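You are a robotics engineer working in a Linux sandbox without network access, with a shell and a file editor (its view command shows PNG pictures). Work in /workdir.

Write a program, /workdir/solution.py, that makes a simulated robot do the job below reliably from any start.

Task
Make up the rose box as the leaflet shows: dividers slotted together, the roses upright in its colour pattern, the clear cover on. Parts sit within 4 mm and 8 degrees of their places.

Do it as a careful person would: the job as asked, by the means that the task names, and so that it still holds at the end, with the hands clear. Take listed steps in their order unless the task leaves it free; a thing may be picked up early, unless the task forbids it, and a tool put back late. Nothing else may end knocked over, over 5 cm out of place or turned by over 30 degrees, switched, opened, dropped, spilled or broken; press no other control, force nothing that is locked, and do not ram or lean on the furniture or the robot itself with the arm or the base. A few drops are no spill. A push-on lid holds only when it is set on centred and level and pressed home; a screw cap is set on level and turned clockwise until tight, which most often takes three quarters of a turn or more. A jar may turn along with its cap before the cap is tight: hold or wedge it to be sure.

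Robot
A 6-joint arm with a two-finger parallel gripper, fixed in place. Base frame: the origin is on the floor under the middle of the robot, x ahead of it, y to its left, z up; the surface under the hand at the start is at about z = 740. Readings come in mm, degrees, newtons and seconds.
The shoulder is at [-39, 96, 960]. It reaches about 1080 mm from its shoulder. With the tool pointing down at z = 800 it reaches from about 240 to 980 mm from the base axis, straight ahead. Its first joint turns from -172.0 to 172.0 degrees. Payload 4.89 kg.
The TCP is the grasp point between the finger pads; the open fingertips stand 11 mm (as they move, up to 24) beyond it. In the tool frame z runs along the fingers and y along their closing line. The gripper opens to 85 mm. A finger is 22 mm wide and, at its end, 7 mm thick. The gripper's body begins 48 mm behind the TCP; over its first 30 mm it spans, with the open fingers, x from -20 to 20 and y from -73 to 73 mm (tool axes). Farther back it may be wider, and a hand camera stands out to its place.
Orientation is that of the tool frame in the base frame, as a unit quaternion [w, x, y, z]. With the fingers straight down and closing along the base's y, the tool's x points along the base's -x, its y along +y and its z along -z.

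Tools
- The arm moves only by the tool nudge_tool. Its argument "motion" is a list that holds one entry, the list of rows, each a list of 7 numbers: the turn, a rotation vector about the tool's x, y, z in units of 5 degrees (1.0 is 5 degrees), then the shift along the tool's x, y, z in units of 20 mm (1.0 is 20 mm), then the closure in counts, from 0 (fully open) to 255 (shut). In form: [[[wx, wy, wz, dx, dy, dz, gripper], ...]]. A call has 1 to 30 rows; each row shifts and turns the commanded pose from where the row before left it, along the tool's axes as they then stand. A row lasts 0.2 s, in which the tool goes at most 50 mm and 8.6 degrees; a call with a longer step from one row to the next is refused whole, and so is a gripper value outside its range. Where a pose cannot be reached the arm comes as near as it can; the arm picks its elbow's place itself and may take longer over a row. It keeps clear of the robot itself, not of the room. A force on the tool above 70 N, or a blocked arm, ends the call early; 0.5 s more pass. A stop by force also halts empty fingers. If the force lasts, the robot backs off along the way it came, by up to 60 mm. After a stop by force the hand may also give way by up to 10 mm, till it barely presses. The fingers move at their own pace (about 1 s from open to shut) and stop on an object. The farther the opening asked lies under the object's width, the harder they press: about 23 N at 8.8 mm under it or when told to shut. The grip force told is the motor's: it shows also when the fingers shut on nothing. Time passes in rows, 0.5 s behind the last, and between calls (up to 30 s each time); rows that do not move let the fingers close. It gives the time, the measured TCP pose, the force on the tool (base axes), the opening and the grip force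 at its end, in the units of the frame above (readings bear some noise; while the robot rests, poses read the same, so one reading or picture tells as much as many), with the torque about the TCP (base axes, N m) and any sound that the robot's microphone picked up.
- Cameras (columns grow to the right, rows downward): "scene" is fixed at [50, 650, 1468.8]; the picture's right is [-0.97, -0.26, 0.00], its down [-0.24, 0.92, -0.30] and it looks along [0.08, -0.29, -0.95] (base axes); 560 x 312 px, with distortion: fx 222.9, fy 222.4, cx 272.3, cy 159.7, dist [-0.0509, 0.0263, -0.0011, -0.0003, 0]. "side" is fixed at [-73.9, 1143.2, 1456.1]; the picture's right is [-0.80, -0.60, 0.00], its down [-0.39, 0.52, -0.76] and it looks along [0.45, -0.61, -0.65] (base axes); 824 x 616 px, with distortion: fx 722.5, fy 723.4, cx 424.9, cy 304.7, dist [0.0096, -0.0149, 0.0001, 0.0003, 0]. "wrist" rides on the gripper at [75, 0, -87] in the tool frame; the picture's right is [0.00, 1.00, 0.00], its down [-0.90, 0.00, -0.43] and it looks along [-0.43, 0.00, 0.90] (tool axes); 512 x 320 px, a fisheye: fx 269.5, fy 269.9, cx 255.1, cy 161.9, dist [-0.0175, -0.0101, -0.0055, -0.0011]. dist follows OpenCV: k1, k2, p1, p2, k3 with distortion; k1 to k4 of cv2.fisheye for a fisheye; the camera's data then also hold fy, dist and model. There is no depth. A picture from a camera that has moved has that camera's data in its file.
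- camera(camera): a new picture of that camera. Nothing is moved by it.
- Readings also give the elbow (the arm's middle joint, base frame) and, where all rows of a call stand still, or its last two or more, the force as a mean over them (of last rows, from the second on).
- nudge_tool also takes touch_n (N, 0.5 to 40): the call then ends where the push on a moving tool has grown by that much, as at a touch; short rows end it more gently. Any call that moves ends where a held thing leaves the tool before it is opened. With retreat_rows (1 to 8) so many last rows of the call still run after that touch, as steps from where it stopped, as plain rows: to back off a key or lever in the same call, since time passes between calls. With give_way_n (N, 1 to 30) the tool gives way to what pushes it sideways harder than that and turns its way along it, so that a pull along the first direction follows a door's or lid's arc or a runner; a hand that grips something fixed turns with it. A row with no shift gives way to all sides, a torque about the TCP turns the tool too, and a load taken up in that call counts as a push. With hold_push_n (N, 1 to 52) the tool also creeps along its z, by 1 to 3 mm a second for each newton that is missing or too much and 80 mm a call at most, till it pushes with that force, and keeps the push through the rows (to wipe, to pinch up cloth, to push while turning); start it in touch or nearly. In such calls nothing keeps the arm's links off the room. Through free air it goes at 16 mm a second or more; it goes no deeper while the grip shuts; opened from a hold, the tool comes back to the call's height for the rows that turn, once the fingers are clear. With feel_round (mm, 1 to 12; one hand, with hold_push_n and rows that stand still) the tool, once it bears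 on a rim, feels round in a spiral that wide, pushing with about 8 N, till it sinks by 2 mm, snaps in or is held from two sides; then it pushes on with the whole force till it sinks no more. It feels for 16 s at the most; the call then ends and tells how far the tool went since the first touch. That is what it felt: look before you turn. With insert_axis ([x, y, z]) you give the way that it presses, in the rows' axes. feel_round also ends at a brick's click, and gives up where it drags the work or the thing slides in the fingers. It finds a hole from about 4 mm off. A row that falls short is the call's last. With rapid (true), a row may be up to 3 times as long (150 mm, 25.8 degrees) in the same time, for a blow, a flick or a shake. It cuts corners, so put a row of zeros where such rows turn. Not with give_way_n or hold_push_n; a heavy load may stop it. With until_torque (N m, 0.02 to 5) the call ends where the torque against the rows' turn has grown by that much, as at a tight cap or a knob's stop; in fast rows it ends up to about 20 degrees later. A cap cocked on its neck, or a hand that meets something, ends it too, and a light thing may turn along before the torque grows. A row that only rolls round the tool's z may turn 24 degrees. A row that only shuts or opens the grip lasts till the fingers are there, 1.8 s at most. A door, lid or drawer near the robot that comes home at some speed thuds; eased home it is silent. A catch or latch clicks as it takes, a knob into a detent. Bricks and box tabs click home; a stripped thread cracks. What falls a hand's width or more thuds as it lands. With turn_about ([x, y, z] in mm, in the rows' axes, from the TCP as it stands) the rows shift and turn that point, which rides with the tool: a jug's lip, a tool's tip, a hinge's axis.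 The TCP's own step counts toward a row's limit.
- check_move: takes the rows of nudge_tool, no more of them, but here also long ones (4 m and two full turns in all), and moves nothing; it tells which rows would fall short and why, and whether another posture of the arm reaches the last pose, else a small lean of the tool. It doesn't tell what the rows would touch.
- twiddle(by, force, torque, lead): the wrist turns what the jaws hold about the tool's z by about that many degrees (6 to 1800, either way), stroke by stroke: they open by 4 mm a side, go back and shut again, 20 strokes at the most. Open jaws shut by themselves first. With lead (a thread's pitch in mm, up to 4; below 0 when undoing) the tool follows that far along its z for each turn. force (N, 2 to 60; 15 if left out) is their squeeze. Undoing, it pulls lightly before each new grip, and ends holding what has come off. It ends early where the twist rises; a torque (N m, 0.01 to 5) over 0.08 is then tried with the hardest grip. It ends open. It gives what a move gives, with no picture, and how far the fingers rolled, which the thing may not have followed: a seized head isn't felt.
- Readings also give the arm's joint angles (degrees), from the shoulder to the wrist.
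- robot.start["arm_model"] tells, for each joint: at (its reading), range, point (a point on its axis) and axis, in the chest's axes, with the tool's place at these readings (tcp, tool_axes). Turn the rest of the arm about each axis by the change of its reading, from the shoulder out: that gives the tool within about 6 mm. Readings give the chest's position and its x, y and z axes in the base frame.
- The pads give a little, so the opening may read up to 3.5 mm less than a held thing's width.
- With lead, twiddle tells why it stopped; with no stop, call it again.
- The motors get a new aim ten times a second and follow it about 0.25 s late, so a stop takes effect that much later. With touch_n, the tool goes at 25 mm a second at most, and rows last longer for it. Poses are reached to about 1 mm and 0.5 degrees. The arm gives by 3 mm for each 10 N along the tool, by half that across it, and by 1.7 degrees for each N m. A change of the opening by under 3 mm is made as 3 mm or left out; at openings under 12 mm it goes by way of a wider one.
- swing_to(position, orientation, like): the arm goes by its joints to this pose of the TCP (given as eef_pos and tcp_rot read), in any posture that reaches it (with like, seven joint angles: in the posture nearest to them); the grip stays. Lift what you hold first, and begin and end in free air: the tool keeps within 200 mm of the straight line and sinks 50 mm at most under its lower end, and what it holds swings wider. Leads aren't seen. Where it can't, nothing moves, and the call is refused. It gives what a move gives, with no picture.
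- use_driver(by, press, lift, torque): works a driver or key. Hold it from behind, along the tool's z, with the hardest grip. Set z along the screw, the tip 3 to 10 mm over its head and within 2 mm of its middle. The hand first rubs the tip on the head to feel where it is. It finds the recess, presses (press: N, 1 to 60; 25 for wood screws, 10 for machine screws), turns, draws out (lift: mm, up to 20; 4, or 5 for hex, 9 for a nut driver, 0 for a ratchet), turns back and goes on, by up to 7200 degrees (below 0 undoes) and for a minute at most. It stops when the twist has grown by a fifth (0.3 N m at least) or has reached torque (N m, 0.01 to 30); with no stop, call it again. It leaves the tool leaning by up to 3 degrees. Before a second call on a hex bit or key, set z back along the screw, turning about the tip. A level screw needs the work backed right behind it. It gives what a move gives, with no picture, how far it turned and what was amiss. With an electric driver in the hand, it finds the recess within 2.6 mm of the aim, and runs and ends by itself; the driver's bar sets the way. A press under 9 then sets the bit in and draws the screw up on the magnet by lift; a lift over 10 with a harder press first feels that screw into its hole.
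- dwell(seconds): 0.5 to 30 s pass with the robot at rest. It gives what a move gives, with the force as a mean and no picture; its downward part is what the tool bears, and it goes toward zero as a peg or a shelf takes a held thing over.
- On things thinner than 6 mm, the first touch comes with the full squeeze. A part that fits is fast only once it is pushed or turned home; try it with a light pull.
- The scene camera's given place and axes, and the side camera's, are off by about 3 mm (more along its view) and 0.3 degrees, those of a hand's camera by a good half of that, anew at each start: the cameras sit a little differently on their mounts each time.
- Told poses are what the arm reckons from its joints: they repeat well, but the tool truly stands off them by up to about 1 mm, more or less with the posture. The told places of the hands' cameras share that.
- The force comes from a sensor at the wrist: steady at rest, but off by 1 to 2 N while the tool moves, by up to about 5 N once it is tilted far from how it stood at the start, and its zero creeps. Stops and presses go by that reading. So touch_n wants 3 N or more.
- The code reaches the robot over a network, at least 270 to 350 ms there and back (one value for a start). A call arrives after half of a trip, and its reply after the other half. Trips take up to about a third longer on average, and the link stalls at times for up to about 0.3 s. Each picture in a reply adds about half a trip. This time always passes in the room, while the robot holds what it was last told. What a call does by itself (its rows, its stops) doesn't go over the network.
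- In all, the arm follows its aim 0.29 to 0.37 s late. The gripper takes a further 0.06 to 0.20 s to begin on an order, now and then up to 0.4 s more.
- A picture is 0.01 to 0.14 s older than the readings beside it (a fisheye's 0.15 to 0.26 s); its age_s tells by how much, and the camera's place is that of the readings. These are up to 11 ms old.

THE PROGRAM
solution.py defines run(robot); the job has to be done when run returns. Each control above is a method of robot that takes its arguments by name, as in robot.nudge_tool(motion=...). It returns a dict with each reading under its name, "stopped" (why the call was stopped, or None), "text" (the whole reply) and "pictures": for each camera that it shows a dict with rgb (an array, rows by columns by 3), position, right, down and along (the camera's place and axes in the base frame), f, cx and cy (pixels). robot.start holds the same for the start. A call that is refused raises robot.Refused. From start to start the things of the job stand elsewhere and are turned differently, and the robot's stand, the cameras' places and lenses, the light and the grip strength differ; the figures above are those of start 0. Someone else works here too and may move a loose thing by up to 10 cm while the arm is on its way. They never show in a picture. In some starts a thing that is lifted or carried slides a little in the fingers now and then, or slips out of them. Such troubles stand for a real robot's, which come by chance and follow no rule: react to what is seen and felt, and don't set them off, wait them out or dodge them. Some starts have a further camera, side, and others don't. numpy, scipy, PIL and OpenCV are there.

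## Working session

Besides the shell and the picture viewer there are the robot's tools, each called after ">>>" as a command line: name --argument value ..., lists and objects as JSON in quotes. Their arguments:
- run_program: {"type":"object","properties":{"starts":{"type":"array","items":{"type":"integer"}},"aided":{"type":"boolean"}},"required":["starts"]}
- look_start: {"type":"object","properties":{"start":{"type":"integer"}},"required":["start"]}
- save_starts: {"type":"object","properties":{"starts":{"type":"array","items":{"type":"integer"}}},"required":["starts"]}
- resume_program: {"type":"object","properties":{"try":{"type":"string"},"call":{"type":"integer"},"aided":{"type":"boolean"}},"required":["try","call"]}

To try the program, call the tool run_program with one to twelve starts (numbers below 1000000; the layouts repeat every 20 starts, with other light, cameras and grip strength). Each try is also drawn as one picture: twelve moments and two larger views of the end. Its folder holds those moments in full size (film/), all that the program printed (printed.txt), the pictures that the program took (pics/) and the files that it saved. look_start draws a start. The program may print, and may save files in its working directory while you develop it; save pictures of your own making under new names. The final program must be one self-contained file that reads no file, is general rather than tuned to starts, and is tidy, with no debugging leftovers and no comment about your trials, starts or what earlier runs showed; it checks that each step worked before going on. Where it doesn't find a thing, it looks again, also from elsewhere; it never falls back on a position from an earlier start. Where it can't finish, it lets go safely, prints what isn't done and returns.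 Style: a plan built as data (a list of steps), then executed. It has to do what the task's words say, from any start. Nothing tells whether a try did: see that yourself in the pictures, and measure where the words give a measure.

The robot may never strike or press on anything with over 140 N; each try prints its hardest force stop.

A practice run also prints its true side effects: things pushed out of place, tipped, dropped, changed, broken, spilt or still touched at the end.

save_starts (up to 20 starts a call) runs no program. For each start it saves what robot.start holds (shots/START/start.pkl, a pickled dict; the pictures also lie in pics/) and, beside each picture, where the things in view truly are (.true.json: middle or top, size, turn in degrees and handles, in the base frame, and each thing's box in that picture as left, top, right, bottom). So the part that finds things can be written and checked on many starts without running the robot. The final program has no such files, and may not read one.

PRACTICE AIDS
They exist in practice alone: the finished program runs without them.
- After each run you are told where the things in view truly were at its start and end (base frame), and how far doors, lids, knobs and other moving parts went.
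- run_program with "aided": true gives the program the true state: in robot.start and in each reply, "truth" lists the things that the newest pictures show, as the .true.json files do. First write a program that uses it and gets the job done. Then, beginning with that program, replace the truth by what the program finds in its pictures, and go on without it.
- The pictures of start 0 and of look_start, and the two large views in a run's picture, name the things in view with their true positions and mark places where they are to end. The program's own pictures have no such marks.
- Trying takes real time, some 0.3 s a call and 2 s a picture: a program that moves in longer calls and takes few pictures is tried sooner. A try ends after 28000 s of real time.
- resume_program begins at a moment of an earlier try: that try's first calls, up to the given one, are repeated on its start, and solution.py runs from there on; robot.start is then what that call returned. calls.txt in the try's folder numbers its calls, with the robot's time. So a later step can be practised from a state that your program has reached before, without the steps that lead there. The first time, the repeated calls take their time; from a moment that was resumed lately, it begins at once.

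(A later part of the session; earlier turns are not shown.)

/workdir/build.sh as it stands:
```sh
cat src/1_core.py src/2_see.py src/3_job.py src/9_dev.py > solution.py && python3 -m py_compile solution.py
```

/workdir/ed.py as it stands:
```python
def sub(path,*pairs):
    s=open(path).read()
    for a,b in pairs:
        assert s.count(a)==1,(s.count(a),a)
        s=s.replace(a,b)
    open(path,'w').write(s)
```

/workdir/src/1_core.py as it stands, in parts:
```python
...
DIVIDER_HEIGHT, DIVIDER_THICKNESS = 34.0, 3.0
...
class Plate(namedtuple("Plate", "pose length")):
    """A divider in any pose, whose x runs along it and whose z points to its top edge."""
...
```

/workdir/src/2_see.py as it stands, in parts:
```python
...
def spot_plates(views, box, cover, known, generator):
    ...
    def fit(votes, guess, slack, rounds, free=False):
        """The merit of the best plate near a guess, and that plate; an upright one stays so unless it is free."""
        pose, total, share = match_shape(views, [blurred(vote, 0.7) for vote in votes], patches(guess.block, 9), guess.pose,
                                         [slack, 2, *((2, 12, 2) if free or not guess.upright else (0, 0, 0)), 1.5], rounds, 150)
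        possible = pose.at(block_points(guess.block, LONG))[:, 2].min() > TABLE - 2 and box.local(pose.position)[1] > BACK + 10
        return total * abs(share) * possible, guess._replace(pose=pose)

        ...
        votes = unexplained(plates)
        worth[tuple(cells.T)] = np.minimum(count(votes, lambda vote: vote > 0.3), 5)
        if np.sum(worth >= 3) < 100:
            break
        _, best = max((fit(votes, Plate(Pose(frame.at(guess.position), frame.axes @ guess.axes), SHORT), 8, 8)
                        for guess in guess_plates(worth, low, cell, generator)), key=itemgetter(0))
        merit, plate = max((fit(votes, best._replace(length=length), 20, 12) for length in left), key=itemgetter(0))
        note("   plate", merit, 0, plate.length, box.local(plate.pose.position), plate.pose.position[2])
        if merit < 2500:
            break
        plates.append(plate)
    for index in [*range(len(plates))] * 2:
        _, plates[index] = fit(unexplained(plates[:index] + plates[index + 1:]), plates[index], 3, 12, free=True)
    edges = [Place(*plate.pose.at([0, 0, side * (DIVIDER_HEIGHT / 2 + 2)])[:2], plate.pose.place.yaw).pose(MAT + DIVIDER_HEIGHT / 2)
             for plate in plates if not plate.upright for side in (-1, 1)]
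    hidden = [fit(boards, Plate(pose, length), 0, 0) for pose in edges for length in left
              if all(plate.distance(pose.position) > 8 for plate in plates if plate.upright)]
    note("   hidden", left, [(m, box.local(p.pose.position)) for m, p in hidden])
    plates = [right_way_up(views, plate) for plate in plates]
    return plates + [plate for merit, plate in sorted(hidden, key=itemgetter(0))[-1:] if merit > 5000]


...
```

```bash
cd /workdir && sed -n 1,450p src/3_job.py
```

```text
# ---------------------------------------------------------------- the job

DIVIDER_BITE, DIVIDER_LEAD = 15.0, 80.0     # the grip's depth, and its distance from the near end
ROSE_OPEN, ROSE_GRIP = 52.0, 40.0           # paper roses bear only a light squeeze
ROSE_OPENINGS = (41.0, ROSE_OPEN)
ROSE_BITES = ((5, 5), (4, 1), (1, 4), (1, 1), (1.5, -1.5))  # how far the tips pass the head's middle, at taking and at placing
NUDGES = (0, 0.9, -0.9, 1.8, -1.8, 0.4, -0.4, 2.7, -2.7)    # sideways tries at a slot

Held = namedtuple("Held", "origin opening check")


def rose_obstacle(head):
    return Obstacle(Place(*head[:2], 0), (0, 0), HEAD_RADIUS + 1, head[2] + 17)


def level_obstacle(z):
    return Obstacle(Place(0, 0, 0), (1e4, 1e4), 0, z)


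def rose_pose(head, axes, bite):
    """The pose that has a rose's head between the pads, `bite` short of the fingertips."""
    return Pose(head - axes[:, 2] * (tip_length(ROSE_GRIP) - bite), axes)


def divider_pose(place, length, top, lean=0.0):
    """The pose that has an upright divider between the pads."""
    axes = attitude(place.yaw, lean)
    tip = place.at(DIVIDER_LEAD - length / 2, 0, top - DIVIDER_BITE)
    return Pose(tip - axes[:, 2] * tip_length(DIVIDER_THICKNESS), axes)


class Job:
    """What is known of the work place, and the things that can be done there."""

    def __init__(self, robot):
        self.robot, self.arm = robot, Arm(robot, self.holds)
        self.mount, self.tint, self.generator = np.zeros(6), 1.0, np.random.default_rng(0)
        self.bench = self.box = self.cover = None
        self.views, self.dividers, self.roses, self.stale = [], [], [], True
        self.filled = set()             # the cells that have their rose
        self.held = None                # the part in the hand
        self.rack_grasp = None          # the pose in which the latest divider was picked up
        self.cover_spot = None          # where the cover stood before it was lifted
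        self.stood = []                 # fallen dividers that are seen to stand again
        self.vain = None                # the way of righting a divider that was last tried in vain
        self.firmer = False             # whether the latest rose stayed behind when it was lifted

    # ---- looking

    def look(self):
        picture = self.robot.camera(camera="wrist")["pictures"]["wrist"]
        return View(picture, self.mount, self.arm.pose, self.arm.width, self.tint)

    def look_from(self, pose, z=TRAVEL):
        if not self.held:
            self.arm.opening = WIDEST
        self.arm.travel(self.arm.within_reach(pose), z)
        return self.look()

    def look_down_on(self, point, z):
        """A view from straight above a point, or from as near to that as the arm gets."""
        outward = self.arm.outward(point)
        poses = [camera_pose(np.array([*point[:2], z]), outward + by) for by in (0, 60, 100, 140)]
        return self.look_from(next(filter(self.arm.reaches, poses), poses[-1]), z)

    def box_candidates(self):
        """Points at which the box may be, from ever further looks."""
        arm = self.arm
        if self.box:
            yield self.box.at()[:2]
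        else:
            yield from spot_box([View(picture) for picture in self.robot.start["pictures"].values()], arm.base)[:3]
        ahead = arm.outward(arm.pose.position)
        for by in (0, 50, -50, 100, -100):
            heading = np.clip(ahead + by, -130, 130)
            view = self.look_from(Pose(arm.base * [1, 1, 0] + 380 * direction(heading) + (SURVEY + 50) * UP,
                                       attitude(heading, 20)), SURVEY)
            scene = View(self.robot.camera(camera="scene")["pictures"]["scene"])
            yield from spot_box([view, scene], arm.base)[:2]

    def search_for_box(self):
        for point in self.box_candidates():
            pose = camera_pose(np.array([*point, SURVEY]), self.arm.outward(point))
            view = self.look_from(pose.moved(-110 * direction(pose.heading)), SURVEY)
            fit = fit_mount([view], search_box(view, point))
            if fit:
                return fit[0].facing(self.box.yaw if self.box else self.arm.easier(fit[0], fit[0].yaw + 90) + 90)
        raise Setback("the box isn't to be seen")

    def find_box(self):
        """Find the box, and use its rim to learn how the hand's camera sits on its mount."""
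        box = self.search_for_box()
        views = [self.look_from(Pose(box.at(z=z), attitude(box.yaw - 90 + by)), z)
                 for by, z in ((-90, 900), (0, 900), (90, 900), (0, 850))]
        fit = fit_mount(views, box)
        if not fit:
            raise Setback("the box's rim doesn't show in all views")
        (self.box, self.mount), self.tint = fit, measure_tint(views)
        self.bench = self.box
        note("box", self.box, "mount", self.mount)

    def measure_box(self, viewpoint, z):
        """Measure the box anew from the pose `viewpoint()`, and give that view."""
        for _ in range(4):
            view = self.look_from(viewpoint(), z)
            box = fit_box(view, self.box)
            note("  box", box)
            if box:
                self.box, shift = box, apart(box, self.box)
                if shift < 3:
                    return view
            elif self.held:
                break
            else:
                self.box = self.search_for_box()
        raise Setback("the box isn't where it was")

    def look_into_box(self, along=0.0, across=50.0):
        return self.measure_box(lambda: camera_pose(self.box.at(0.7 * along, across + 30, TRAVEL), self.box.yaw - 90),
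                                TRAVEL - 20)

    def in_box(self, point, margin=0.0):
        return bool(np.all(np.abs(self.box.local(point)) < np.add(RIM_HALF, margin)))

    def on_bench(self, point):
        """Whether a point lies before the leaflet, which stands behind the box."""
        return self.bench.local(point)[1] > BACK

    def loose_dividers(self, view):
        return [blob for blob in spot_dividers(view) if self.on_bench(blob.place) and not self.in_box(blob.place, 20)
                and not (self.cover and np.all(np.abs(self.cover.local(blob.place)) < np.add(COVER_HALF, 10)))]

    def survey(self, wide=False):
        """Look over the work place along the box's long axis and note where the parts are."""
        if self.views:
            self.look_into_box()
        spots = [(along, 80) for along in (-330, -150, 30, 210, 390)]
        if wide:
            spots += [(570, 80), *((along, -50) for along in (540, 380, 220, 60, -100, -260, -420)), (-510, 80),
                      *((along, 190) for along in (-330, -150, 30, 210, 390))]
        self.views, self.dividers, self.roses, self.stale = [], [], [], False
        for spot in spots:
            point = self.bench.at(*spot, SURVEY)
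            heading = self.arm.easier(point, self.bench.yaw)
            self.views.append(self.look_from(Pose(point + 15 * direction(heading), attitude(heading)), SURVEY))
        seen = [(apart(rose.head, view.position), rose) for view in self.views for rose in spot_roses(view)
                if self.on_bench(rose.head)]
        for _, rose in sorted(seen, key=lambda entry: entry[0]):
            if all(apart(rose.head, other.head) > 32 for other in self.roses):
                self.roses.append(rose)
        self.cover = search_cover(self.views, self.box, 650)
        blobs = [blob for view in self.views for blob in self.loose_dividers(view)]
        for blob in sorted(blobs, key=lambda blob: 2 * blob.width - blob.length):
            if all(apart(blob.place, other) > 70 for other in self.dividers):
                self.dividers.append(blob.place)
        note("survey", self.dividers, self.cover, len(self.roses), [(r.colour[0], r.head[:2].round()) for r in self.roses])

    def searching(self, find):
        """The result of `find()`, with a new and then a wider survey as long as it gives none."""
        for wide in (False, True) if self.stale else (None, False, True):
            if wide is not None:
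                self.survey(wide)
            found = find()
            if found:
                return found
        raise Setback("the part isn't to be seen")

    def obstacles(self, but=None, level=FLOOR + DIVIDER_HEIGHT):
        """All that stands on the table, but for the rose whose head is at `but`; the box is full up to `level`."""
        a, b = RIM_HALF
        things = [Obstacle(self.box, RIM_HALF, 0, level)]
        things += [Obstacle(self.bench.shifted(0, LEAFLET - LEAFLET_SLOPE * height - 50), (180, 50), 0, TABLE + height)
                   for height in (20, 45, 70, 110)]
        things += [Obstacle(self.box.shifted(side * a, 0), (0, b), WALL + 2.5, RIM) for side in (-1, 1)]
        things += [Obstacle(self.box.shifted(0, side * b), (a, 0), WALL + 2.5, RIM) for side in (-1, 1)]
        heads = [rose.head for rose in self.roses] + [self.box.at(*cell, FLOOR + HEAD_HEIGHT) for cell in self.filled]
        things += [rose_obstacle(head) for head in heads if but is None or apart(head, but) > 28]
        if self.cover:
            things += [Obstacle(self.cover, COVER_HALF, 2, MAT + COVER_HEIGHT)]
        return things

    def free_place(self, length, obstacles):
        """A bare stretch of the mat, well away from everything, at which the arm moves freely."""
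        grid = Grid(self.box, 600, 5.0)
        points = grid.at(MAT)
        bare = np.max([view.sample(is_mat(view) * view.clear, points) for view in self.views], 0) > 0.5
        room = grid.cell * cv2.distanceTransform(cv2.morphologyEx(np.uint8(bare), cv2.MORPH_CLOSE, np.ones((3, 3))), cv2.DIST_L2, 3)
        room = np.minimum(2 * room, np.min([obstacle.distance(points) for obstacle in obstacles], 0))
        strain = 0.2 * np.maximum(np.abs(np.linalg.norm(grid.xy - self.arm.base[:2], axis=-1) - 620) - 100, 0)
        strain += np.maximum(np.abs(self.bench.local(points) - (100, 20)) - (280, 140), 0) @ (0.2, 3)
        options = []
        for yaw in self.box.yaw + np.arange(0, 180, 15):
            along, across = grid.stencil(length / 2 + 5, yaw)
            least = cv2.erode(room, np.uint8((np.abs(along) < length / 2 + 3) & (np.abs(across) < 3)))
            merit = np.minimum(least, 70) + 3 * np.minimum(least, 25) - strain
            options.append((merit.max(), Place(*grid.xy.reshape(-1, 2)[merit.argmax()], yaw)))
        note("  free", max(options))
        return max(options)[1]

    # ---- handling

    def take(self, pose, opening, grip, check):
        """Go down to a pose from just above it and shut to `grip`; `check()` tells whether the part is held."""
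        if self.arm.move(pose, 5, touch=4):
            raise Setback("the fingers met something on the way down")
        self.held = Held(pose, opening, check)
        self.arm.shut(grip)

    def holds(self):
        return bool(self.held and self.held.check())

    def check_hold(self):
        if not self.holds():
            raise Setback("the part isn't in the fingers")

    def let_go(self):
        self.arm.set_opening(self.held.opening)
        self.held = None
        self.arm.move(self.arm.within_reach(self.arm.aim.moved(40 * UP)), 14)

    def recover(self):
        """Put back what the hand still holds and get it clear."""
        arm, self.stale = self.arm, True
        for _ in range(3):
            try:
                if self.holds():
                    arm.rise(arm.aim.position[2] + 40, 10)
                    arm.travel(arm.within_reach(self.held.origin.moved(65 * UP)), COVER_TRAVEL, 25)
                    arm.move(self.held.origin, 4, touch=5)
                if self.held:
                    self.let_go()
                return arm.rise(TRAVEL)
            except Setback:
                continue

    # ---- the dividers

    def measure_divider(self, near, length):
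        """The place of an upright divider of this length about `near`, seen along its plane, or None."""
        top = MAT + DIVIDER_HEIGHT
        for aside in (0, 40, -80, 0, 0):
            near = near.facing(self.arm.outward(near))
            view = self.look_from(camera_pose(near.at(-100, 0, TRAVEL + 10), near.yaw))
            blobs = self.loose_dividers(view)
            note("  blobs", blobs)
            if not blobs:
                return None
            fitting = [blob.place for blob in blobs if abs(blob.length - length) < 14 and blob.width < 22]
            if not fitting:
                near = max(blobs, key=lambda blob: blob.length).place.shifted(0, aside)
                continue
            near = min(fitting, key=lambda place: apart(place, near)).facing(view.pose.heading)
            if abs(near.local(view.position)[1]) < 30 and abs(wrap(near.yaw - view.pose.heading)) < 4:
                line = fit_top_edge(view, near, top, (8 - length / 2, length / 2 - 30), 5)
                place = line and fit_near_end(view, line, length, top, 8)
                if place and abs(place.local(view.position)[1]) < 8:
                    self.dividers = [place] + [other for other in self.dividers if apart(other, place) > 30]
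                    return place
                near = place or near
        return None

    def find_divider(self, length):
        return next(filter(None, (self.measure_divider(near, length) for near in self.dividers)), None)

    def slot_divider(self, length, along, across):
        """See to it that a divider stands in its slot, down on the floor of the box."""
        def slot():
            place = self.box.shifted(along, across, 0 if length == LONG else 90)
            return place.facing(self.arm.outward(place))

        top = FLOOR + DIVIDER_HEIGHT
        if not fit_top_edge(self.look_into_box(along, across), slot(), top, (-60, 60), 4):
            self.move_divider(self.searching(lambda: self.find_divider(length)), length, slot)
        proud = self.press_home(slot(), top)
        if proud > 2.5:
            self.take_divider(divider_pose(slot(), length, top + proud))
            self.held = self.held._replace(origin=self.rack_grasp)
        if abs(proud) > 2.5:
            raise Setback("the divider isn't down in its slot")

    def take_divider(self, grasp):
        arm = self.arm
        arm.opening = 16
        arm.travel(grasp.moved(30 * UP), TRAVEL - 20)
        self.take(grasp, 16, 0, lambda: 1.2 < arm.width < 5)
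        self.check_hold()

    def move_divider(self, place, length, slot):
        """Take the divider at `place`, measure it in the hand and slot it in at `slot()`."""
        arm, top = self.arm, MAT + DIVIDER_HEIGHT
        note("divider", place)
        lean = next((lean for lean in (0, 8, 16)
                     if arm.reaches(*(divider_pose(where, length, top + 60, lean) for where in (place, slot())))), 24)
        self.take_divider(divider_pose(place, length, top, lean))
        grasp = self.rack_grasp = arm.pose
        arm.move(arm.aim.moved(35 * UP), 10)
        arm.travel(arm.within_reach(grasp.along_with(place.pose(top), slot()._replace(yaw=place.yaw).pose(top + 70))), TRAVEL - 20)
        view = self.measure_box(lambda: grasp.along_with(place.pose(top), slot().shifted(-12).pose(top + 70)), TRAVEL - 20)
        self.check_hold()
        carried = place.pose(top).along_with(grasp, view.pose)
        held, top = carried.place, carried.position[2]
        line = fit_top_edge(view, held, top, (4 - length / 2, DIVIDER_LEAD - 22 - length / 2), 3)
        measured = line and fit_near_end(view, line, length, top, 7)
        note("  held", held, measured)
        if not measured:
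            raise Setback("the divider has shifted in the hand")
        measured = measured.shifted(-length / 2, 0, (held.yaw - measured.yaw) / 2).shifted(length / 2)
        self.insert(view.pose.along_with(measured.pose(top), slot().pose(FLOOR + DIVIDER_HEIGHT)), slot(), length)
        box = fit_box(self.look(), self.box, walls=2)
        note("  seated in", box)
        if not box:
            raise Setback("the box isn't where it was")
        self.let_go()

    def insert(self, seat, slot, length):
        """Dip the near end into the box and slide it up to its wall, then feel each end into its slot."""
        arm, corner, side = self.arm, slot.at(-length / 2, 0, FLOOR), direction(slot.yaw + 90)
        mouth = FLOOR + SLOT_DEPTH[length]

        def pose(z, rise=0.0, near=0.0, far=0.0, gap=0.0):
            """The near end's foot at height `z`, the far end `rise` higher, each so far to the side."""
            tilted = seat.turned(-side, np.degrees(rise / length), corner)
            swung = tilted.turned(UP, np.degrees((far - near) / length), corner)
            return swung.moved(gap * direction(slot.yaw) + near * side + (z - FLOOR) * UP)

        arm.move(pose(RIM + 6, 20, gap=5), 20)
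        if arm.move(pose(RIM - 6, 20, gap=5), 3, touch=4):
            raise Setback("the divider met the rim")
        arm.move(pose(RIM - 6, 14, gap=-0.8), 1.5, touch=6)
        for near in NUDGES:
            arm.move(pose(RIM - 6, 0, near, near, -0.4), 3, touch=5)
            if not arm.move(pose(mouth - 7, 10, near, near, 0.2), 3, touch=3.5) and abs(arm.force[2]) < 4:
                break
        else:
            raise Setback("the divider's near end doesn't find its slot")
        for far in np.add(near, NUDGES):
            if far != near:
                arm.move(pose(mouth - 7, 12, near, far, 0.2), 4)
            arm.move(pose(FLOOR - 2, 0, near, far), 3, touch=5)
            note("  insert", near, far, arm.pose.position - seat.position, arm.force)
            if arm.pose.position[2] < seat.position[2] + 5:
                return
        raise Setback("the divider's far end doesn't find its slot")

    def press_home(self, place, top):
        """Press with the shut fingertips, and give how far above `top` they meet the part."""
        arm = self.arm
        for lean in (0, 8, 16, 24):
            axes = attitude(place.yaw, lean)
            pose = Pose(place.at(z=top + 11 * np.sin(np.radians(lean))) - tip_length(0) * axes[:, 2], axes)
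            if arm.reaches(pose):
                break
        arm.opening = 0
        arm.travel(arm.within_reach(pose.moved(32 * UP)), arm.aim.position[2])
        arm.move(pose.moved(-5 * UP), 5, touch=6)
        proud = arm.pose.position[2] - pose.position[2]
        note("  pressed", proud)
        arm.move(arm.aim.moved(30 * UP), 15)
        return proud

    # ---- fallen dividers

    def right_dividers(self):
        """After a setback, stand any divider that has fallen upright on the mat.

        One that is wedged in among the others waits until those are in the box.
        """
        self.stood = []
        for _ in range(8):
            if not self.stale:
                return
            plates = self.find_plates()
            fallen = sorted((plate for plate in plates if not self.stands_well(plate)), key=lambda plate: plate.pose.axes[2, 2])
            note("plates", [(p.length, self.box.local(p.pose.position), p.pose.position[2], p.pose.axes[2]) for p in fallen], len(plates))
            self.stale = self.right_one(fallen, plates)
            if not self.stale and any(self.in_box(plate.pose.position, 60) for plate in fallen):
                raise Setback("the fallen divider can't be got at")
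        raise Setback("the fallen divider doesn't come to stand")

    def find_plates(self):
        """All dividers, however they lie, from views all round."""
        self.survey()
        box = self.box
        views = [self.look_from(camera_pose(box.at(along, across, TRAVEL) - back * direction(box.yaw + by), box.yaw + by))
                 for by, across, back in ((-90, 60, 0), (0, 140, 80), (0, -50, 80), (90, -175, 0), (180, -50, 80))
                 for along in (300, 150, 0, -150)[::-1 if across in (140, -175) else 1]]
        plates = self.stood + spot_plates(views, box, self.cover, self.stood, self.generator)
        self.roses = [rose for rose in self.roses if rose.colour != "white" or all(
            plate.distance(np.array([*rose.head[:2], plate.pose.position[2]])) > 15 for plate in plates)]
        lone = [plate.pose.place for plate in plates
                if all(other is plate or apart(other.pose.position, plate.pose.position) > 60 for other in plates)]
        self.dividers = [place for place in lone if not self.in_box(place)] + self.dividers
        return plates

    def stands_well(self, plate):
        position = plate.pose.position
        return plate.upright and (not self.in_box(position, 20) or any(
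            length == plate.length and apart(position, self.box.at(*slot)) < 9 for _, length, *slot in DIVIDERS))

    def right_one(self, fallen, plates):
        """Bring a fallen plate a step nearer to standing, and tell whether there was a way to."""
        actions = sorted((self.stand_divider, self.lay_on_corner, self.drag_divider), key=lambda action: action == self.vain)
        for plate in fallen:
            for self.vain in actions:
                if self.vain(plate, self.obstacles(level=MAT - 20) + [other for other in plates if other is not plate]):
                    self.vain = None
                    return True
        self.vain = None
        return False

    def best_grasp(self, options, obstacles):
        """Of the options (cost, pose, opening, ...), one that costs little and leaves the hand room, or None."""
        best = (np.inf, None)
        for cost, pose, opening, *rest in sorted(options, key=lambda option: option[0]):
            before = pose.moved(-30 * pose.axes[:, 2])
            if cost < best[0] and pose.axes[2, 2] < -0.45 and self.arm.reaches(pose, before, pose.moved(40 * UP)):
                room = clearances(pose, (opening,), obstacles).min()
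                cost += 4 * max(8 - room, 0) + self.generator.uniform(0, 4)
                if room > 2.5 and cost < best[0] and clearances(before, (opening,), obstacles).min() > 2.5:
                    best = cost, (pose, opening, *rest)
        return best[1]

    def grasp_by_faces(self, plate, obstacles):
        """A pose over a plate's top edge, the opening for it, and the pose to which the shutting fingers tip the plate."""
        options, end = [], plate.length / 2 - 10
        for tip in range(0, 41, 10):
            tipped = max((plate.pose.turned(plate.pose.axes[:, 0], angle, plate.pose.at([0, 0, -DIVIDER_HEIGHT / 2]))
                          for angle in (tip, -tip)), key=lambda pose: pose.axes[2, 2])
            opening, bite = 18 + 2 * DIVIDER_HEIGHT * np.sin(np.radians(tip)), 13 + tip / 5
            for along in np.linspace(-end, end, 21):
                for heading, lean in ((heading, lean) for heading in (0, 180) for lean in (-15, 0, 15, 30)):
                    axes = tipped.axes @ attitude(heading, lean)
                    pose = Pose(tipped.at([along, 0, DIVIDER_HEIGHT / 2 - bite]) - axes[:, 2] * tip_length(DIVIDER_THICKNESS), axes)
                    slant = np.degrees(np.arccos(np.clip(-axes[2, 2], -1, 1)))
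                    options.append((0.5 * slant + 0.6 * tip + 0.3 * abs(lean) + abs(along) / 8, pose, opening, tipped))
        return self.best_grasp(options, obstacles + [level_obstacle(MAT), Obstacle(self.box, RIM_HALF, 0, FLOOR)])

    def stand_divider(self, plate, obstacles):
        """Take a plate by its faces and stand it on the mat. Tells whether there was a way to."""
        arm, way = self.arm, self.grasp_by_faces(plate, obstacles)
        if not way:
            return False
        grasp, opening, tipped = way
        place, along = self.free_place(plate.length, obstacles + self.obstacles()), (grasp.position - tipped.position) @ tipped.axes[:, 0]
        goals = [grasp.along_with(tipped, place.shifted(by=by).pose(MAT + DIVIDER_HEIGHT / 2).varied([0, 0, 0, 0, -along / 40, 0]))
                 for by in (0, 180)]
        goal = arm.within_reach(max(goals, key=lambda goal: (arm.reaches(goal), -abs(arm.posture(goal)[1]))))
        note("  stand", along, opening, np.degrees(np.arccos(-grasp.axes[2, 2])), place)
```

```bash
cd /workdir && sed -n 451,880p src/3_job.py; cat src/8_inject.py src/9_dev.py
```

```text
        arm.opening = opening
        arm.travel(grasp.moved(-30 * grasp.axes[:, 2]))
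        self.take(grasp, 20, 0, lambda: 1.2 < arm.width < 5)
        self.check_hold()
        arm.move(arm.within_reach(arm.aim.moved(40 * UP)), 8)
        arm.travel(arm.within_reach(goal.moved(25 * UP)), COVER_TRAVEL, 25)
        arm.move(goal.moved(-14 * UP), 3, touch=7)
        self.let_go()
        seen = self.measure_divider(place, plate.length)
        if seen and apart(seen, place) < 40:
            self.stood.append(Plate(seen.pose(MAT + DIVIDER_HEIGHT / 2), plate.length))
        return True

    def grasp_by_edges(self, plate, obstacles):
        """A pose across a plate that lies rather flat, and the opening for it."""
        face = plate.pose.varied([0, 0, 0, -90 * np.sign(plate.pose.axes[2, 1]), 0, 0])
        slope = np.degrees(np.arctan2(face.axes[2, 1], face.axes[2, 2]))
        eased = slope if abs(slope) < 12 else slope / 2
        face, options = face.varied([0, 0, 0, -eased, 0, 0]), []
        depth = 4.5 + DIVIDER_HEIGHT / 2 * abs(np.sin(np.radians(eased)))
        for along in np.linspace(-0.45, 0.45, 19) * plate.length if abs(slope) < 50 else ():
            for heading, lean in ((heading, lean) for heading in (0, 180) for lean in (0, 12, 24)):
                axes = face.axes @ attitude(heading, lean)
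                pose = Pose(face.at([along, 0, -depth]) - axes[:, 2] * tip_length(DIVIDER_HEIGHT), axes)
                options.append((lean + abs(along) / 4 + abs(self.arm.posture(pose)[1]) / 30, pose, DIVIDER_HEIGHT + 9))
        return self.best_grasp(options, obstacles)

    def lay_on_corner(self, plate, obstacles):
        """Take a flat plate by its edges and lay it over a corner of the box, where its faces can be gripped."""
        arm, way = self.arm, self.grasp_by_edges(plate, obstacles)
        if not way:
            return False
        (grasp, opening), goals = way, []
        for a, b in ((1, 1), (-1, 1), (1, -1), (-1, -1)):
            corner = self.box.shifted(a * RIM_HALF[0], b * RIM_HALF[1], bearing([a, b])).shifted(-26)
            normal, outward = np.sign(plate.pose.axes[2, 1]) * UP, direction(corner.yaw)
            laid = Plate(Pose(corner.at(z=RIM + 1.5), np.stack([np.cross(normal, outward), normal, outward], 1)), plate.length)
            goal, onward = grasp.along_with(plate.pose, laid.pose), self.grasp_by_faces(laid, obstacles)
            outline = laid.pose.moved(4 * UP).at(block_points(laid.block, 8))
            if onward and arm.reaches(goal, goal.moved(30 * UP)) and min(thing.distance(outline).min() for thing in obstacles) > 2:
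                goals.append((onward[0].axes[2, 2], a, b, goal))
        note("  corners", [goal[:3] for goal in goals])
        if not goals:
            return False
        goal = min(goals)[-1]
        arm.opening = opening
        arm.travel(grasp.moved(-30 * grasp.axes[:, 2]))
        if arm.move(grasp, 2.5, touch=3):
            grasp = arm.pose.moved(0.7 * UP)
        self.take(grasp, opening, DIVIDER_HEIGHT - 5, lambda: abs(arm.width - DIVIDER_HEIGHT) < 3)
        self.check_hold()
        arm.move(arm.within_reach(arm.aim.moved(40 * UP)), 8)
        arm.travel(goal.moved(20 * UP), TRAVEL, 25)
        arm.move(goal.moved(-2 * UP), 2.5, touch=3)
        self.let_go()
        return True

    def drag_divider(self, plate, obstacles):
        """Put the fingertips on a plate that can't be gripped and drag it to where it has more room."""
        arm, place, points = self.arm, plate.pose.place, plate.pose.at(block_points(plate.block, 6))

        def crowding(shift):
            room = [np.min([thing.distance(points + part * shift) for thing in obstacles], 0) for part in (0.3, 0.65, 1)]
            goal = plate._replace(pose=plate.pose.moved(shift))
            astray = max(abs(self.box.local(goal.pose.position)[1] - 20) - 140, 0)
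            free = self.grasp_by_faces(goal, obstacles) or self.grasp_by_edges(goal, obstacles)
            return np.mean(np.maximum(12 - np.array(room), 0) ** 3) + astray / 2 + self.generator.uniform(0, 2) - 100 * bool(free)

        ways = [(0, 45), (180, 45)] + [(90, 18), (-90, 18)] * int(abs(plate.pose.axes[2, 2]) < 0.3)
        shift = min((length * direction(place.yaw + by) for by, length in ways), key=crowding)
        options = []
        for along, up in ((along, up) for along in (0, -20, 20, -45, 45) for up in (0, -8, 8)):
            for heading, lean in ((place.yaw + by, lean) for by in (0, 180) for lean in (0, 20)):
                axes = attitude(heading, lean)
                pose = Pose(plate.pose.at([along, 0, up]) + (1.5 + lean / 5) * UP - axes[:, 2] * tip_length(0), axes)
                if arm.reaches(pose.moved(shift)) and clearances(pose.moved(shift), (0,), obstacles).min() > 1:
                    options.append((lean + abs(along) / 5 + abs(up) / 2 + abs(arm.posture(pose)[1]) / 30, pose, 0))
        way = self.best_grasp(options, obstacles)
        if not way:
            return False
        pose, arm.opening = way
        note("  drag", pose.position, self.box.local(self.box.at() + shift))
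        arm.travel(pose.moved(35 * UP))
        arm.move(pose.moved(-6 * UP), 3, touch=3)
        arm.drag(shift, 4)
        arm.rise(TRAVEL, 15)
        return True

    # ---- the roses

    def rose_grip(self, head, lean, bite, obstacles):
        """The reachable pose at an upright rose that leaves the fingers the most room, or None."""
        arm, best = self.arm, (-np.inf, None)
        for by in range(0, 360, 15):
            pose = rose_pose(head, attitude(self.box.yaw + by, lean), bite)
            if arm.reaches(pose, pose.moved(45 * UP)):
                room = clearances(pose, ROSE_OPENINGS, obstacles)
                merit = np.minimum(room, 9).sum() - abs(wrap(pose.heading - arm.outward(head))) / 150
                if room.min() > 1.5 and merit > best[0]:
                    best = merit, pose
        return best[1]

    def measure_rose(self, guess):
        """Measure a rose from above and from aside; None if none of its colour is there."""
        for _ in range(3):
            above = self.look_down_on(guess.head, TRAVEL - 25)
            seen = spot_roses(above)
            self.roses = [rose for rose in self.roses if apart(rose.head, guess.head) > 30
                          and all(apart(rose.head, other.head) > 30 for other in seen)]
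            self.roses += [rose for rose in seen if self.on_bench(rose.head) and not self.in_filled_cell(rose.head)]
            like = [rose for rose in self.roses if rose.colour == guess.colour
                    and any(rose is other for other in seen) and apart(rose.head, guess.head) < 120]
            if not like:
                return None
            rose = min(like, key=lambda rose: apart(rose.head, guess.head))
            if apart(rose.head, guess.head) < 20:
                aside = self.look_from(above.pose.moved(-60 * direction(above.pose.heading)), TRAVEL - 25)
                second = fit_head(aside, rose.colour, rose.head)
                if second is not None:
                    head, miss = cross_sights([above, aside], [rose.head, second])
                    note("  rose", rose.colour, rose.head, head, miss)
                    if miss < 2 and TABLE + 12 < head[2] < RIM + 50:
                        return Rose(rose.colour, head, fit_axis([above, aside], head))
            guess = rose
        return None

    def in_filled_cell(self, point):
        return any(apart(point, self.box.at(*cell)) < 20 for cell in self.filled)

    def find_rose(self, colour):
        """A loose rose of this colour; one that has fallen into the box goes first."""
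        tried = []
        while True:
            guesses = [rose for rose in self.roses if rose.colour == colour and not self.in_filled_cell(rose.head)
                       and all(apart(rose.head, point) > 20 for point in tried)]
            if not guesses:
                return None
            guess = min(guesses, key=lambda rose: apart(rose.head, self.box))
            tried.append(guess.head)
            rose = self.measure_rose(guess)
            if rose:
                return rose

    def take_rose(self, rose, pose):
        arm, in_hand = self.arm, (rose.head - pose.position) @ pose.axes

        def check():
            view = self.look()
            return heart(view, is_petal(view, rose.colour), view.pose.at(in_hand)) > 0.8

        arm.opening = ROSE_OPEN
        arm.travel(pose.moved(38 * UP), TRAVEL - 25)
        self.take(pose, ROSE_OPEN - 2, ROSE_GRIP - 2 * self.firmer, check)
        self.roses = [other for other in self.roses if apart(other.head, rose.head) > 28]
        self.firmer = True
        arm.move(arm.within_reach(arm.aim.moved(45 * UP)), 15)
        self.check_hold()
        self.firmer = False

    def put_rose(self, colour, pose, head):
        """Set the held rose down, which the given pose brings with its head to `head`."""
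        arm = self.arm
        arm.travel(pose.moved(62 * UP), TRAVEL - 20)
        self.check_hold()
        arm.move(pose.moved(12 * UP), 5, touch=3.5) or arm.move(pose.moved(-0.5 * UP), 3, touch=3.5)
        note("  put", arm.pose.position - pose.position, arm.width)
        if arm.pose.position[2] > pose.position[2] + 14:
            raise Setback("the rose met something on the way down")
        self.let_go()
        self.roses.append(Rose(colour, head, UP))

    def stand_up(self, rose):
        """Stand a fallen rose on a free spot; one that is hard to get at is first laid down there."""
        arm, azimuth = self.arm, bearing(rose.axis)
        others, tilt = self.obstacles(rose.head), np.degrees(np.arccos(rose.axis[2]))
        spot = self.free_place(0, self.obstacles()).at(z=MAT)
        ground = [level_obstacle(max(rose.head[2] - HEAD_HEIGHT, TABLE if rose.head[2] < MAT + 17 else MAT))]

        def usable(pose, obstacles):
            return (arm.reaches(pose, pose.moved(45 * UP)) and pose.axes[2, 2] < -0.6
                    and clearances(pose, ROSE_OPENINGS, obstacles).min() > 2)

        grasps = [rose_pose(rose.head, attitude(azimuth + by + flip, lean), 8)
                  for by in (0, 15, -15, 30, -30, 50, -50) for flip in (180, 0) for lean in range(-45, 46, 5)]
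        grasps = [pose for pose in grasps if usable(pose, others + ground)]
        note("  stand up", azimuth, tilt, len(grasps))
        for end_tilt, height in ((0, HEAD_HEIGHT), (LYING_TILT, HEAD_RADIUS + 0.5)):
            head = spot + height * UP
            spins = range(0, 360, 20) if end_tilt == 0 else [arm.outward(spot) + 180 + by - azimuth for by in (0, 30, -30)]
            ways = [(grasp, grasp.turned(direction(azimuth - 90), tilt - end_tilt, rose.head)
                     .turned(UP, spin, rose.head).moved(head - rose.head)) for grasp in grasps for spin in spins]
            ways.sort(key=lambda way: max(way[0].axes[2, 2], way[1].axes[2, 2]) + abs(way[1].axes[2, 1])
                      + abs(arm.posture(way[1])[1]) / 2000)
            for grasp, goal in ways:
                if usable(goal, others + [level_obstacle(MAT)]):
                    self.take_rose(rose, grasp)
                    arm.rise(TRAVEL)
                    self.put_rose(rose.colour, goal, head)
                    return
        raise Setback("the fallen rose can't be got at")

    def set_rose(self, colour, along, across):
        """See to it that a rose of this colour stands in the middle of a cell."""
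        cell = (along, across)
        self.filled.discard(cell)
        for _ in range(8):
            view = self.look_into_box(*cell)
            middle = self.box.at(*cell, FLOOR + HEAD_HEIGHT)
            rose = fit_in_cell(view, middle)
            note("  in cell", cell, rose and (rose.colour, self.box.local(rose.head) - cell))
            if rose and rose.colour == colour and apart(rose.head, middle) < 2.7:
                self.roses = [other for other in self.roses if apart(other.head, middle) > 28]
                return self.filled.add(cell)
            rose = (self.measure_rose(rose) or rose) if rose else self.searching(lambda: self.find_rose(colour))
            if rose.axis[2] < 0.97 or rose.colour != colour:
                self.stand_up(rose)
            else:
                self.move_rose(rose, cell)
        raise Setback("the rose doesn't get into its place")

    def move_rose(self, rose, cell):
        def target():
            return self.box.at(*cell, FLOOR + HEAD_HEIGHT)

        rest = min((TABLE, FLOOR if self.in_box(rose.head) else MAT), key=lambda z: abs(z + HEAD_HEIGHT - rose.head[2]))
        head = np.array([*rose.head[:2], np.clip(rest + HEAD_HEIGHT, rose.head[2] - 3, rose.head[2] + 3)])
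        for lean, bites in [(lean, bites) for lean in (0, 8, 16, 24, 32) for bites in ROSE_BITES]:
            source, goal = (self.rose_grip(point, lean, bite, self.obstacles(head))
                            for point, bite in zip((head, target()), bites))
            if source and goal:
                break
        else:
            raise Setback("there is no way to grip the rose")
        note("  grip", lean, bites, source.heading, goal.heading)
        self.take_rose(rose._replace(head=head), source)
        box = self.box
        view = self.look_from(goal.moved(65 * UP), TRAVEL - 20)
        seen = fit_box(view, box, walls=2)
        note("  hover", seen and (apart(seen, box), seen.yaw - box.yaw))
        if not seen or apart(seen, box) > 1.5:
            self.check_hold()
            self.look_into_box(cell[0])
        self.put_rose(rose.colour, goal.along_with(box.pose(), self.box.pose()), target())

    # ---- the cover

    def find_cover(self):
        """The pose of the cover's top, seen from two sides, or None."""
        guess = self.cover
        if not guess:
            return None
        outward = self.arm.outward(guess)
        views = [self.look_from(camera_pose(guess.at(z=SURVEY - 20) - 70 * direction(outward + by), outward + by), SURVEY - 20)
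                 for by in (90, -90)]
        self.cover = search_cover(views, guess, 270)
        rough = self.cover and match_cover(views, self.cover.pose(MAT + COVER_HEIGHT + 8))
        cover = rough and fit_cover(views, rough)
        note("cover", self.cover, cover and (cover.place, cover.position[2], np.degrees(cover.axes[:2, 2])))
        if not cover or apart(cover.position, guess) > 50:
            return None
        self.cover = cover.place
        return cover

    def cover_grasp(self, cover, across=False, lean=0, back=0.0, skew=0.0):
        """A pose at the bow, which is gripped across its width or else over its length."""
        place = cover.place
        heading = self.arm.easier(place, place.yaw + (90 if across else 0))
        axes = attitude(heading - skew * np.sign(wrap(heading - self.arm.outward(place))), lean)
        tip = tip_length(BOW if across else KNOT)
        position = cover.position - back * direction(heading) - axes[:, 2] * (tip - 8)
        position[2] = cover.position[2] + 3.5 + tip * np.cos(np.radians(lean)) + 11 * np.sin(np.radians(lean))
        return Pose(position, axes).along_with(cover.level, cover)

    def cover_way(self, *covers):
        """The most upright way to grip the cover that the arm can keep at and above all these poses."""
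        ways = sorted(((across, lean) for lean in range(0, 46, 5) for across in (False, True)),
                      key=lambda way: way[1] + 25 * way[0])
        return next((way for way in ways
                     if self.arm.reaches(*(self.cover_grasp(cover.moved(30 * UP), *way) for cover in covers))), None)

    def take_cover(self, cover, way):
        arm, width, pose = self.arm, BOW if way[0] else KNOT, self.cover_grasp(cover, *way)
        arm.opening = opening = min(width + 30, WIDEST)
        arm.travel(pose.moved(30 * UP), max(TRAVEL, cover.position[2] + 70))
        self.take(pose, opening, 0, lambda: abs(arm.width - width) < 8)
        self.check_hold()

    def gap_to_box(self, cover):
        rim = np.array([point for band in rim_lines(self.box) for point in np.linspace(band.start, band.end, 12)])
        return Obstacle(cover, COVER_HALF, 0, 1e4).distance(rim).min()

    def uncover_box(self):
        """Take the cover off again where it has dropped onto the box."""
        if not self.cover_spot:
            return
        cover = self.searching(self.find_cover)
        if self.gap_to_box(cover.place) < 2:
            way = self.cover_way(cover, self.cover_spot)
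            if not way:
                raise Setback("the cover is out of reach")
            self.take_cover(cover, way)
            goal = self.cover_grasp(self.cover_spot, *way)
            self.arm.rise(COVER_TRAVEL, 8)
            self.arm.travel(self.arm.within_reach(goal.moved(25 * UP)), COVER_TRAVEL, 25)
            self.check_hold()
            self.arm.move(goal.moved(-4 * UP), 4, touch=5)
            self.let_go()
            self.cover = self.cover_spot.place

    def put_cover_on(self):
        """Put the cover on, and see that it sits down on the box."""
        for _ in range(5):
            cover = self.searching(self.find_cover)
            way = self.cover_way(cover, self.box.pose(RIM + COVER_HEIGHT))
            note("  way", way)
            if way:
                break
            self.draw_cover_near(cover)
        else:
            raise Setback("the cover doesn't come within reach")
        self.cover_spot = self.cover_spot or cover
        self.move_cover(cover, way)
        cover = self.searching(self.find_cover)
        if apart(cover.position, self.box) > 10 or abs(cover.position[2] - FLOOR - COVER_HEIGHT) > 3:
            raise Setback("the cover doesn't sit on the box")

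    def move_cover(self, cover, way):
        """Take the cover by its bow, measure it in the hand and feel it down over the box."""
        arm, (across, lean) = self.arm, way
        self.take_cover(cover, way)
        grasp = arm.pose
        arm.move(arm.within_reach(arm.aim.moved(25 * UP)), 8)
        above = self.cover_grasp(self.box.pose(COVER_TRAVEL - 30), *way)
        back = ((16 if across else 45) + 2.2 * lean) * (lean < 30)
        view = self.look_from(above.moved(-back * direction(above.heading)), above.position[2])
        self.check_hold()
        box = fit_box(view, self.box, walls=2)
        held = fit_cover([view], cover.along_with(grasp, view.pose))
        note("  held", box, self.box, held and held.position - cover.along_with(grasp, view.pose).position)
        if not box:
            raise Setback("the box isn't where it was")
        if not held:
            raise Setback("the cover has shifted in the hand")
        self.box = box
        seat = view.pose.along_with(held, box.facing(held.place.yaw).pose(FLOOR + COVER_HEIGHT))
        arm.move(seat.moved((held.position[2] - FLOOR - COVER_HEIGHT) * UP), 15)
        for radius, angle in [(0, 0)] + [(radius, angle) for radius in (2, 4) for angle in (0, 180, 90, 270, 45, 225, 135, 315)]:
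            aside = seat.moved(radius * direction(box.yaw + angle))
            arm.move(aside.moved((RIM - FLOOR + 6) * UP), 5, touch=6)
            arm.move(aside.moved(-3 * UP), 3, touch=7)
            note("  lowered", radius, angle, arm.pose.position - seat.position, arm.force)
            if arm.pose.position[2] < seat.position[2] + 8:
                self.let_go()
                self.cover = box
                return
        raise Setback("the cover doesn't go down over the box")

    def draw_cover_near(self, cover):
        """Take the near end of the bow of a far cover and set the cover down a little nearer."""
        arm, place = self.arm, cover.place
        ways = [(across, lean, 0 if across else 24, skew)
                for skew in (0, 8, 16, 24) for lean in (35, 45) for across in (False, True)]
        way = next((way for way in ways if arm.reaches(self.cover_grasp(cover.moved(15 * UP), *way))), None)
        note("  draw near", way)
        if not way:
            raise Setback("the cover is out of reach")
        self.take_cover(cover, way)
        outward = arm.outward(place)
        spin = np.clip(wrap(outward - arm.aim.heading), -25, 25)
        goals = [Place(*(place.at() - 70 * direction(outward + by))[:2], place.yaw + part * spin)
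                 for by in (0, 20, -20, 40, -40) for part in (1, 0)]
        goal = max(goals, key=lambda goal: min(self.gap_to_box(goal), 30))
        arm.move(arm.aim.along_with(place.pose(), goal.pose(2)), 6, touch=20)
        self.let_go()
        self.cover = goal

    def withdraw(self):
        self.recover()
        self.arm.rise(SURVEY)


# ---------------------------------------------------------------- the plan

Step = namedtuple("Step", "stage name action arguments", defaults=[()])
HALF = PITCH / 2
DIVIDERS = [("long", LONG, 0, -HALF), ("long", LONG, 0, HALF),
            ("short", SHORT, 0, 0), ("short", SHORT, -PITCH, 0), ("short", SHORT, PITCH, 0)]
ROSES = [("white", -HALF, 0), ("white", HALF, 0),
         ("pink", -HALF, -PITCH), ("pink", -3 * HALF, 0), ("pink", HALF, -PITCH),
         ("pink", -HALF, PITCH), ("pink", 3 * HALF, 0), ("pink", HALF, PITCH),
         ("red", -3 * HALF, -PITCH), ("red", -3 * HALF, PITCH), ("red", 3 * HALF, -PITCH), ("red", 3 * HALF, PITCH)]
PLAN = [
    Step("start", "find the box", Job.find_box),
    Step("start", "find the parts", Job.survey),
    Step("dividers", "stand fallen dividers up", Job.right_dividers),
    *(Step("dividers", f"slot in a {name} divider", Job.slot_divider, slot) for name, *slot in DIVIDERS),
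    *(Step("roses", f"set a {rose[0]} rose", Job.set_rose, rose) for rose in ROSES),
    Step("cover", "keep the box open", Job.uncover_box),
    *(Step("cover", f"check a {rose[0]} rose", Job.set_rose, rose) for rose in ROSES),
    Step("cover", "put the cover on", Job.put_cover_on),
]
ATTEMPTS = 5


def carry_out(job, plan):
    """Work through the plan, and go over a stage again after a setback. Gives the steps that are left."""
    index, setbacks, stages = 0, Counter(), [step.stage for step in plan]
    while index < len(plan):
        step = plan[index]
        try:
            note("STEP", step.name, step.arguments)
            step.action(job, *step.arguments)
            index += 1
        except Setback as setback:
            note("SETBACK", setback)
            print(f"{step.name}: {setback}"[:120])
            job.recover()
            setbacks[index] += 1
            if setbacks[index] == ATTEMPTS:
                break
            index = stages.index(step.stage)
    return plan[index:]


def run(robot):
    job = Job(robot)
    left = carry_out(job, PLAN)
    job.withdraw()
    if left:
        print("Not done:", "; ".join(step.name for step in left)[:100])


# dev only: fault injection
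import zlib as _z
_INJ={'left':None,'rng':None,'count':Counter()}
_take0,_send0,_init0=Job.take,Arm._send,Job.__init__
def _kind(grip,opening): return 'rose' if grip else 'divider' if opening<=16 else 'cover'
def _take(self,pose,opening,grip,check,*a,**k):
    _INJ['left']=None
    _take0(self,pose,opening,grip,check,*a,**k)
    import inspect
    names=[f.function for f in inspect.stack()[:5]]
    kind=next((k for k,f in (('rose','move_rose'),('divider','move_divider'),('cover','move_cover')) if f in names),None)
    if kind in INJECT:
        p,lo,hi,most=INJECT[kind]
        if _INJ['rng'].random()<p and _INJ['count'][kind]<most:
            _INJ['left']=int(_INJ['rng'].integers(lo,hi)); _INJ['kind']=kind
def _send(self,rows,**limits):
    left=_INJ['left']
    if left is not None and not _JOB[0].held: left=_INJ['left']=None
    if left is None or not any(abs(x)>1e-9 for r in rows for x in r[:6]): return _send0(self,rows,**limits)
    if left>=len(rows):
        _INJ['left']-=len(rows); return _send0(self,rows,**limits)
    _INJ['left']=None; _INJ['count'][_INJ['kind']]+=1
    wide=min(self.width+(12 if _INJ['kind']!='divider' else 10),85)
    new=[*rows[:left],*[[*r[:6],wide] for r in rows[left:left+3]]]
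    new+=[[0]*6+[wide]]*4
    note('INJECT',_INJ['kind'],left,len(rows))
    _send0(self,new,**limits)
    self.aim=self.pose
    _send0(self,[[0]*6+[self.opening]])
    self.reading=dict(self.reading,stopped='stopped in row 1: the held thing left the tool; injected'); self.aim=self.pose
    return self.reading['stopped']
def _init1(self,robot):
    _init0(self,robot)
    _INJ['rng']=np.random.default_rng(_z.crc32(str((robot.start['eef_pos'],robot.start['joint angles'] if 'joint angles' in robot.start else 0,[np.asarray(p['rgb']).sum() for p in robot.start.get('pictures',{}).values()],SEED)).encode()))
Job.take,Arm._send,Job.__init__=_take,_send,_init1


import json as _json, traceback as _tb
np.set_printoptions(suppress=True,precision=2,linewidth=220)
_F=open('dev.txt','w')
def note(*a):
    def f(x):
        if isinstance(x,Place): return 'P(%.1f,%.1f,%.2f)'%tuple(x)
        if isinstance(x,(float,np.floating)): return '%.2f'%x
        if isinstance(x,(list,tuple)): return '('+' '.join(f(y) for y in x)+')'
        return str(x)
    print(*[f(x) for x in a],file=_F,flush=True)
class _Log:
    def __init__(s,r): s._r=r; s.start=r.start; s.Refused=r.Refused; s.n=0; s.last=r.start; s.f=open('log.jsonl','w'); s.truth=r.start.get('truth')
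    def __getattr__(s,name):
        def call(**kw):
            r=getattr(s._r,name)(**kw); s.n+=1
            if 'truth' in r: s.truth=r['truth']
            if 'eef_pos' in r:
                s.last=r
                extra={k:v for k,v in kw.items() if k!='motion'}
                note('   #%d'%s.n,'t',r['t'],str(r['eef_pos']),'F',str(r['contact_force']),'M',str(r['moment']),'w',r['gripper_width'],r['finger_force'],extra or '',(r['stopped'] or '')[:120], str([l for l in r['text'].split('\n') if 'sound' in l or 'short' in l or 'felt' in l] or ''))
            if name=='camera':
                p=r['pictures'][kw['camera']]
                s.f.write(_json.dumps({'n':s.n,'cam':kw['camera'],'pos':[float(x) for x in p['position']],'eef':s.last['eef_pos'],'rot':s.last['tcp_rot'],'w':s.last['gripper_width'],'truth':r.get('truth'),'mount':[float(x) for x in _JOB[0].mount] if _JOB else [0]*6})+'\n'); s.f.flush()
                note('   #%d'%s.n,'picture',kw['camera'])
            return r
        return call
_JOB=[]
_init=Job.__init__
def _i(self,*a,**k): _init(self,*a,**k); _JOB[:]=[self]
Job.__init__=_i
_run=run
def run(robot):
    try: _run(_Log(robot))
    except Exception:
        note(_tb.format_exc()); raise
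```

```bash
cd /workdir && cat t44.py && cat ed.py && python3 - <<'E'
from ed import sub
sub('src/2_see.py',
('''        if merit < 2500:
            break''','''        if merit < (1500 if plate.upright else 2500):
            break'''),
('side * (DIVIDER_HEIGHT / 2 + 2)])','side * (DIVIDER_HEIGHT / 2 - 1)])'),
('fit(boards, Plate(pose, length), 0, 0) for pose','fit(boards, Plate(pose, length), 5, 4) for pose'),
('if merit > 5000]','if merit > 1500]'))
E
sh build.sh; ls runs | grep -E "^02[789]" | tr '\n' ' '
```

```text
# plate finder on recorded rounds; prints all plates
from lab import *
import re,time
def rounds(r):
    vs=views(r); txt=open(f'runs/{r}/dev.txt').read(); out=[]
    if r.startswith('022'):
        box=Place(*map(float,re.findall(r'box P\((.*?)\)',txt)[-1].split(',')))
        k=int(re.findall(r'#(\d+) picture wrist\nsurvey',txt)[-1])
        return [(box,[v for v in vs if v.log['n']>k])]
    for m in re.finditer(r'#(\d+) picture wrist\n(?:   (?:plate|notch|cands).*\n)+plates',txt):
        k=int(m.group(1)); box=Place(*map(float,re.findall(r'box P\((.*?)\)',txt[:m.start()])[-1].split(',')))
        out.append((box,[v for v in vs if v.log['n']<=k][-(16 if r<'028' else 20):]))
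    return out
V='-v' in sys.argv
if __name__=='__main__':
  for arg in [a for a in sys.argv[1:] if a!='-v']:
    r,i=(arg+':0').split(':')[:2]; box,use=rounds(r)[int(i)]; T=use[-1].log.get('truth'); log=[]
    def note(*a):
        if V: print(*a)
        if a[0].strip()=='plate': log.append('%d/%.2f'%(a[1],a[2]))
    c=re.findall(r'^survey.*\) P\((.*?)\) \d+ ',open(f'runs/{r}/dev.txt').read(),re.M); COV=Place(*map(float,c[0].split(','))) if c else None
    import lab; lab.note=note
    import tracemalloc; tracemalloc.start(); t0=time.time(); P=spot_plates(use,box,COV,[],np.random.default_rng(0))
    def d(p):
        s='%s(%d,%d,%d|%d,%d)'%('L' if p.length==LONG else 's',*box.local(p.pose.position).round(),round(p.pose.position[2]),*np.degrees(np.arcsin(p.pose.axes[2,[0,1]])).round())
        if T:
            t=min((t for t in T if 'divider' in t['name']),key=lambda t:np.linalg.norm(p.pose.position-t['centre'])); e=np.linalg.norm(p.pose.position-t['centre'])
            if e>4 or ('long' in t['name'])!=(p.length==LONG): s+='!%d%s'%(e,t['name'][0])
        return s
    mb=tracemalloc.get_traced_memory()[1]>>20; tracemalloc.stop()
    print(arg[9:],'%ds %dMB'%(time.time()-t0,mb),*map(d,P),*log[len(P):])
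def sub(path,*pairs):
    s=open(path).read()
    for a,b in pairs:
        assert s.count(a)==1,(s.count(a),a)
        s=s.replace(a,b)
    open(path,'w').write(s)
027_start180 027_start181 027_start182 027_start183 027_start185 027_start186 027_start195 027_start196 028_start200 028_start201 028_start202 028_start203 028_start204 028_start207 028_start213 028_start216 029_start204 
```

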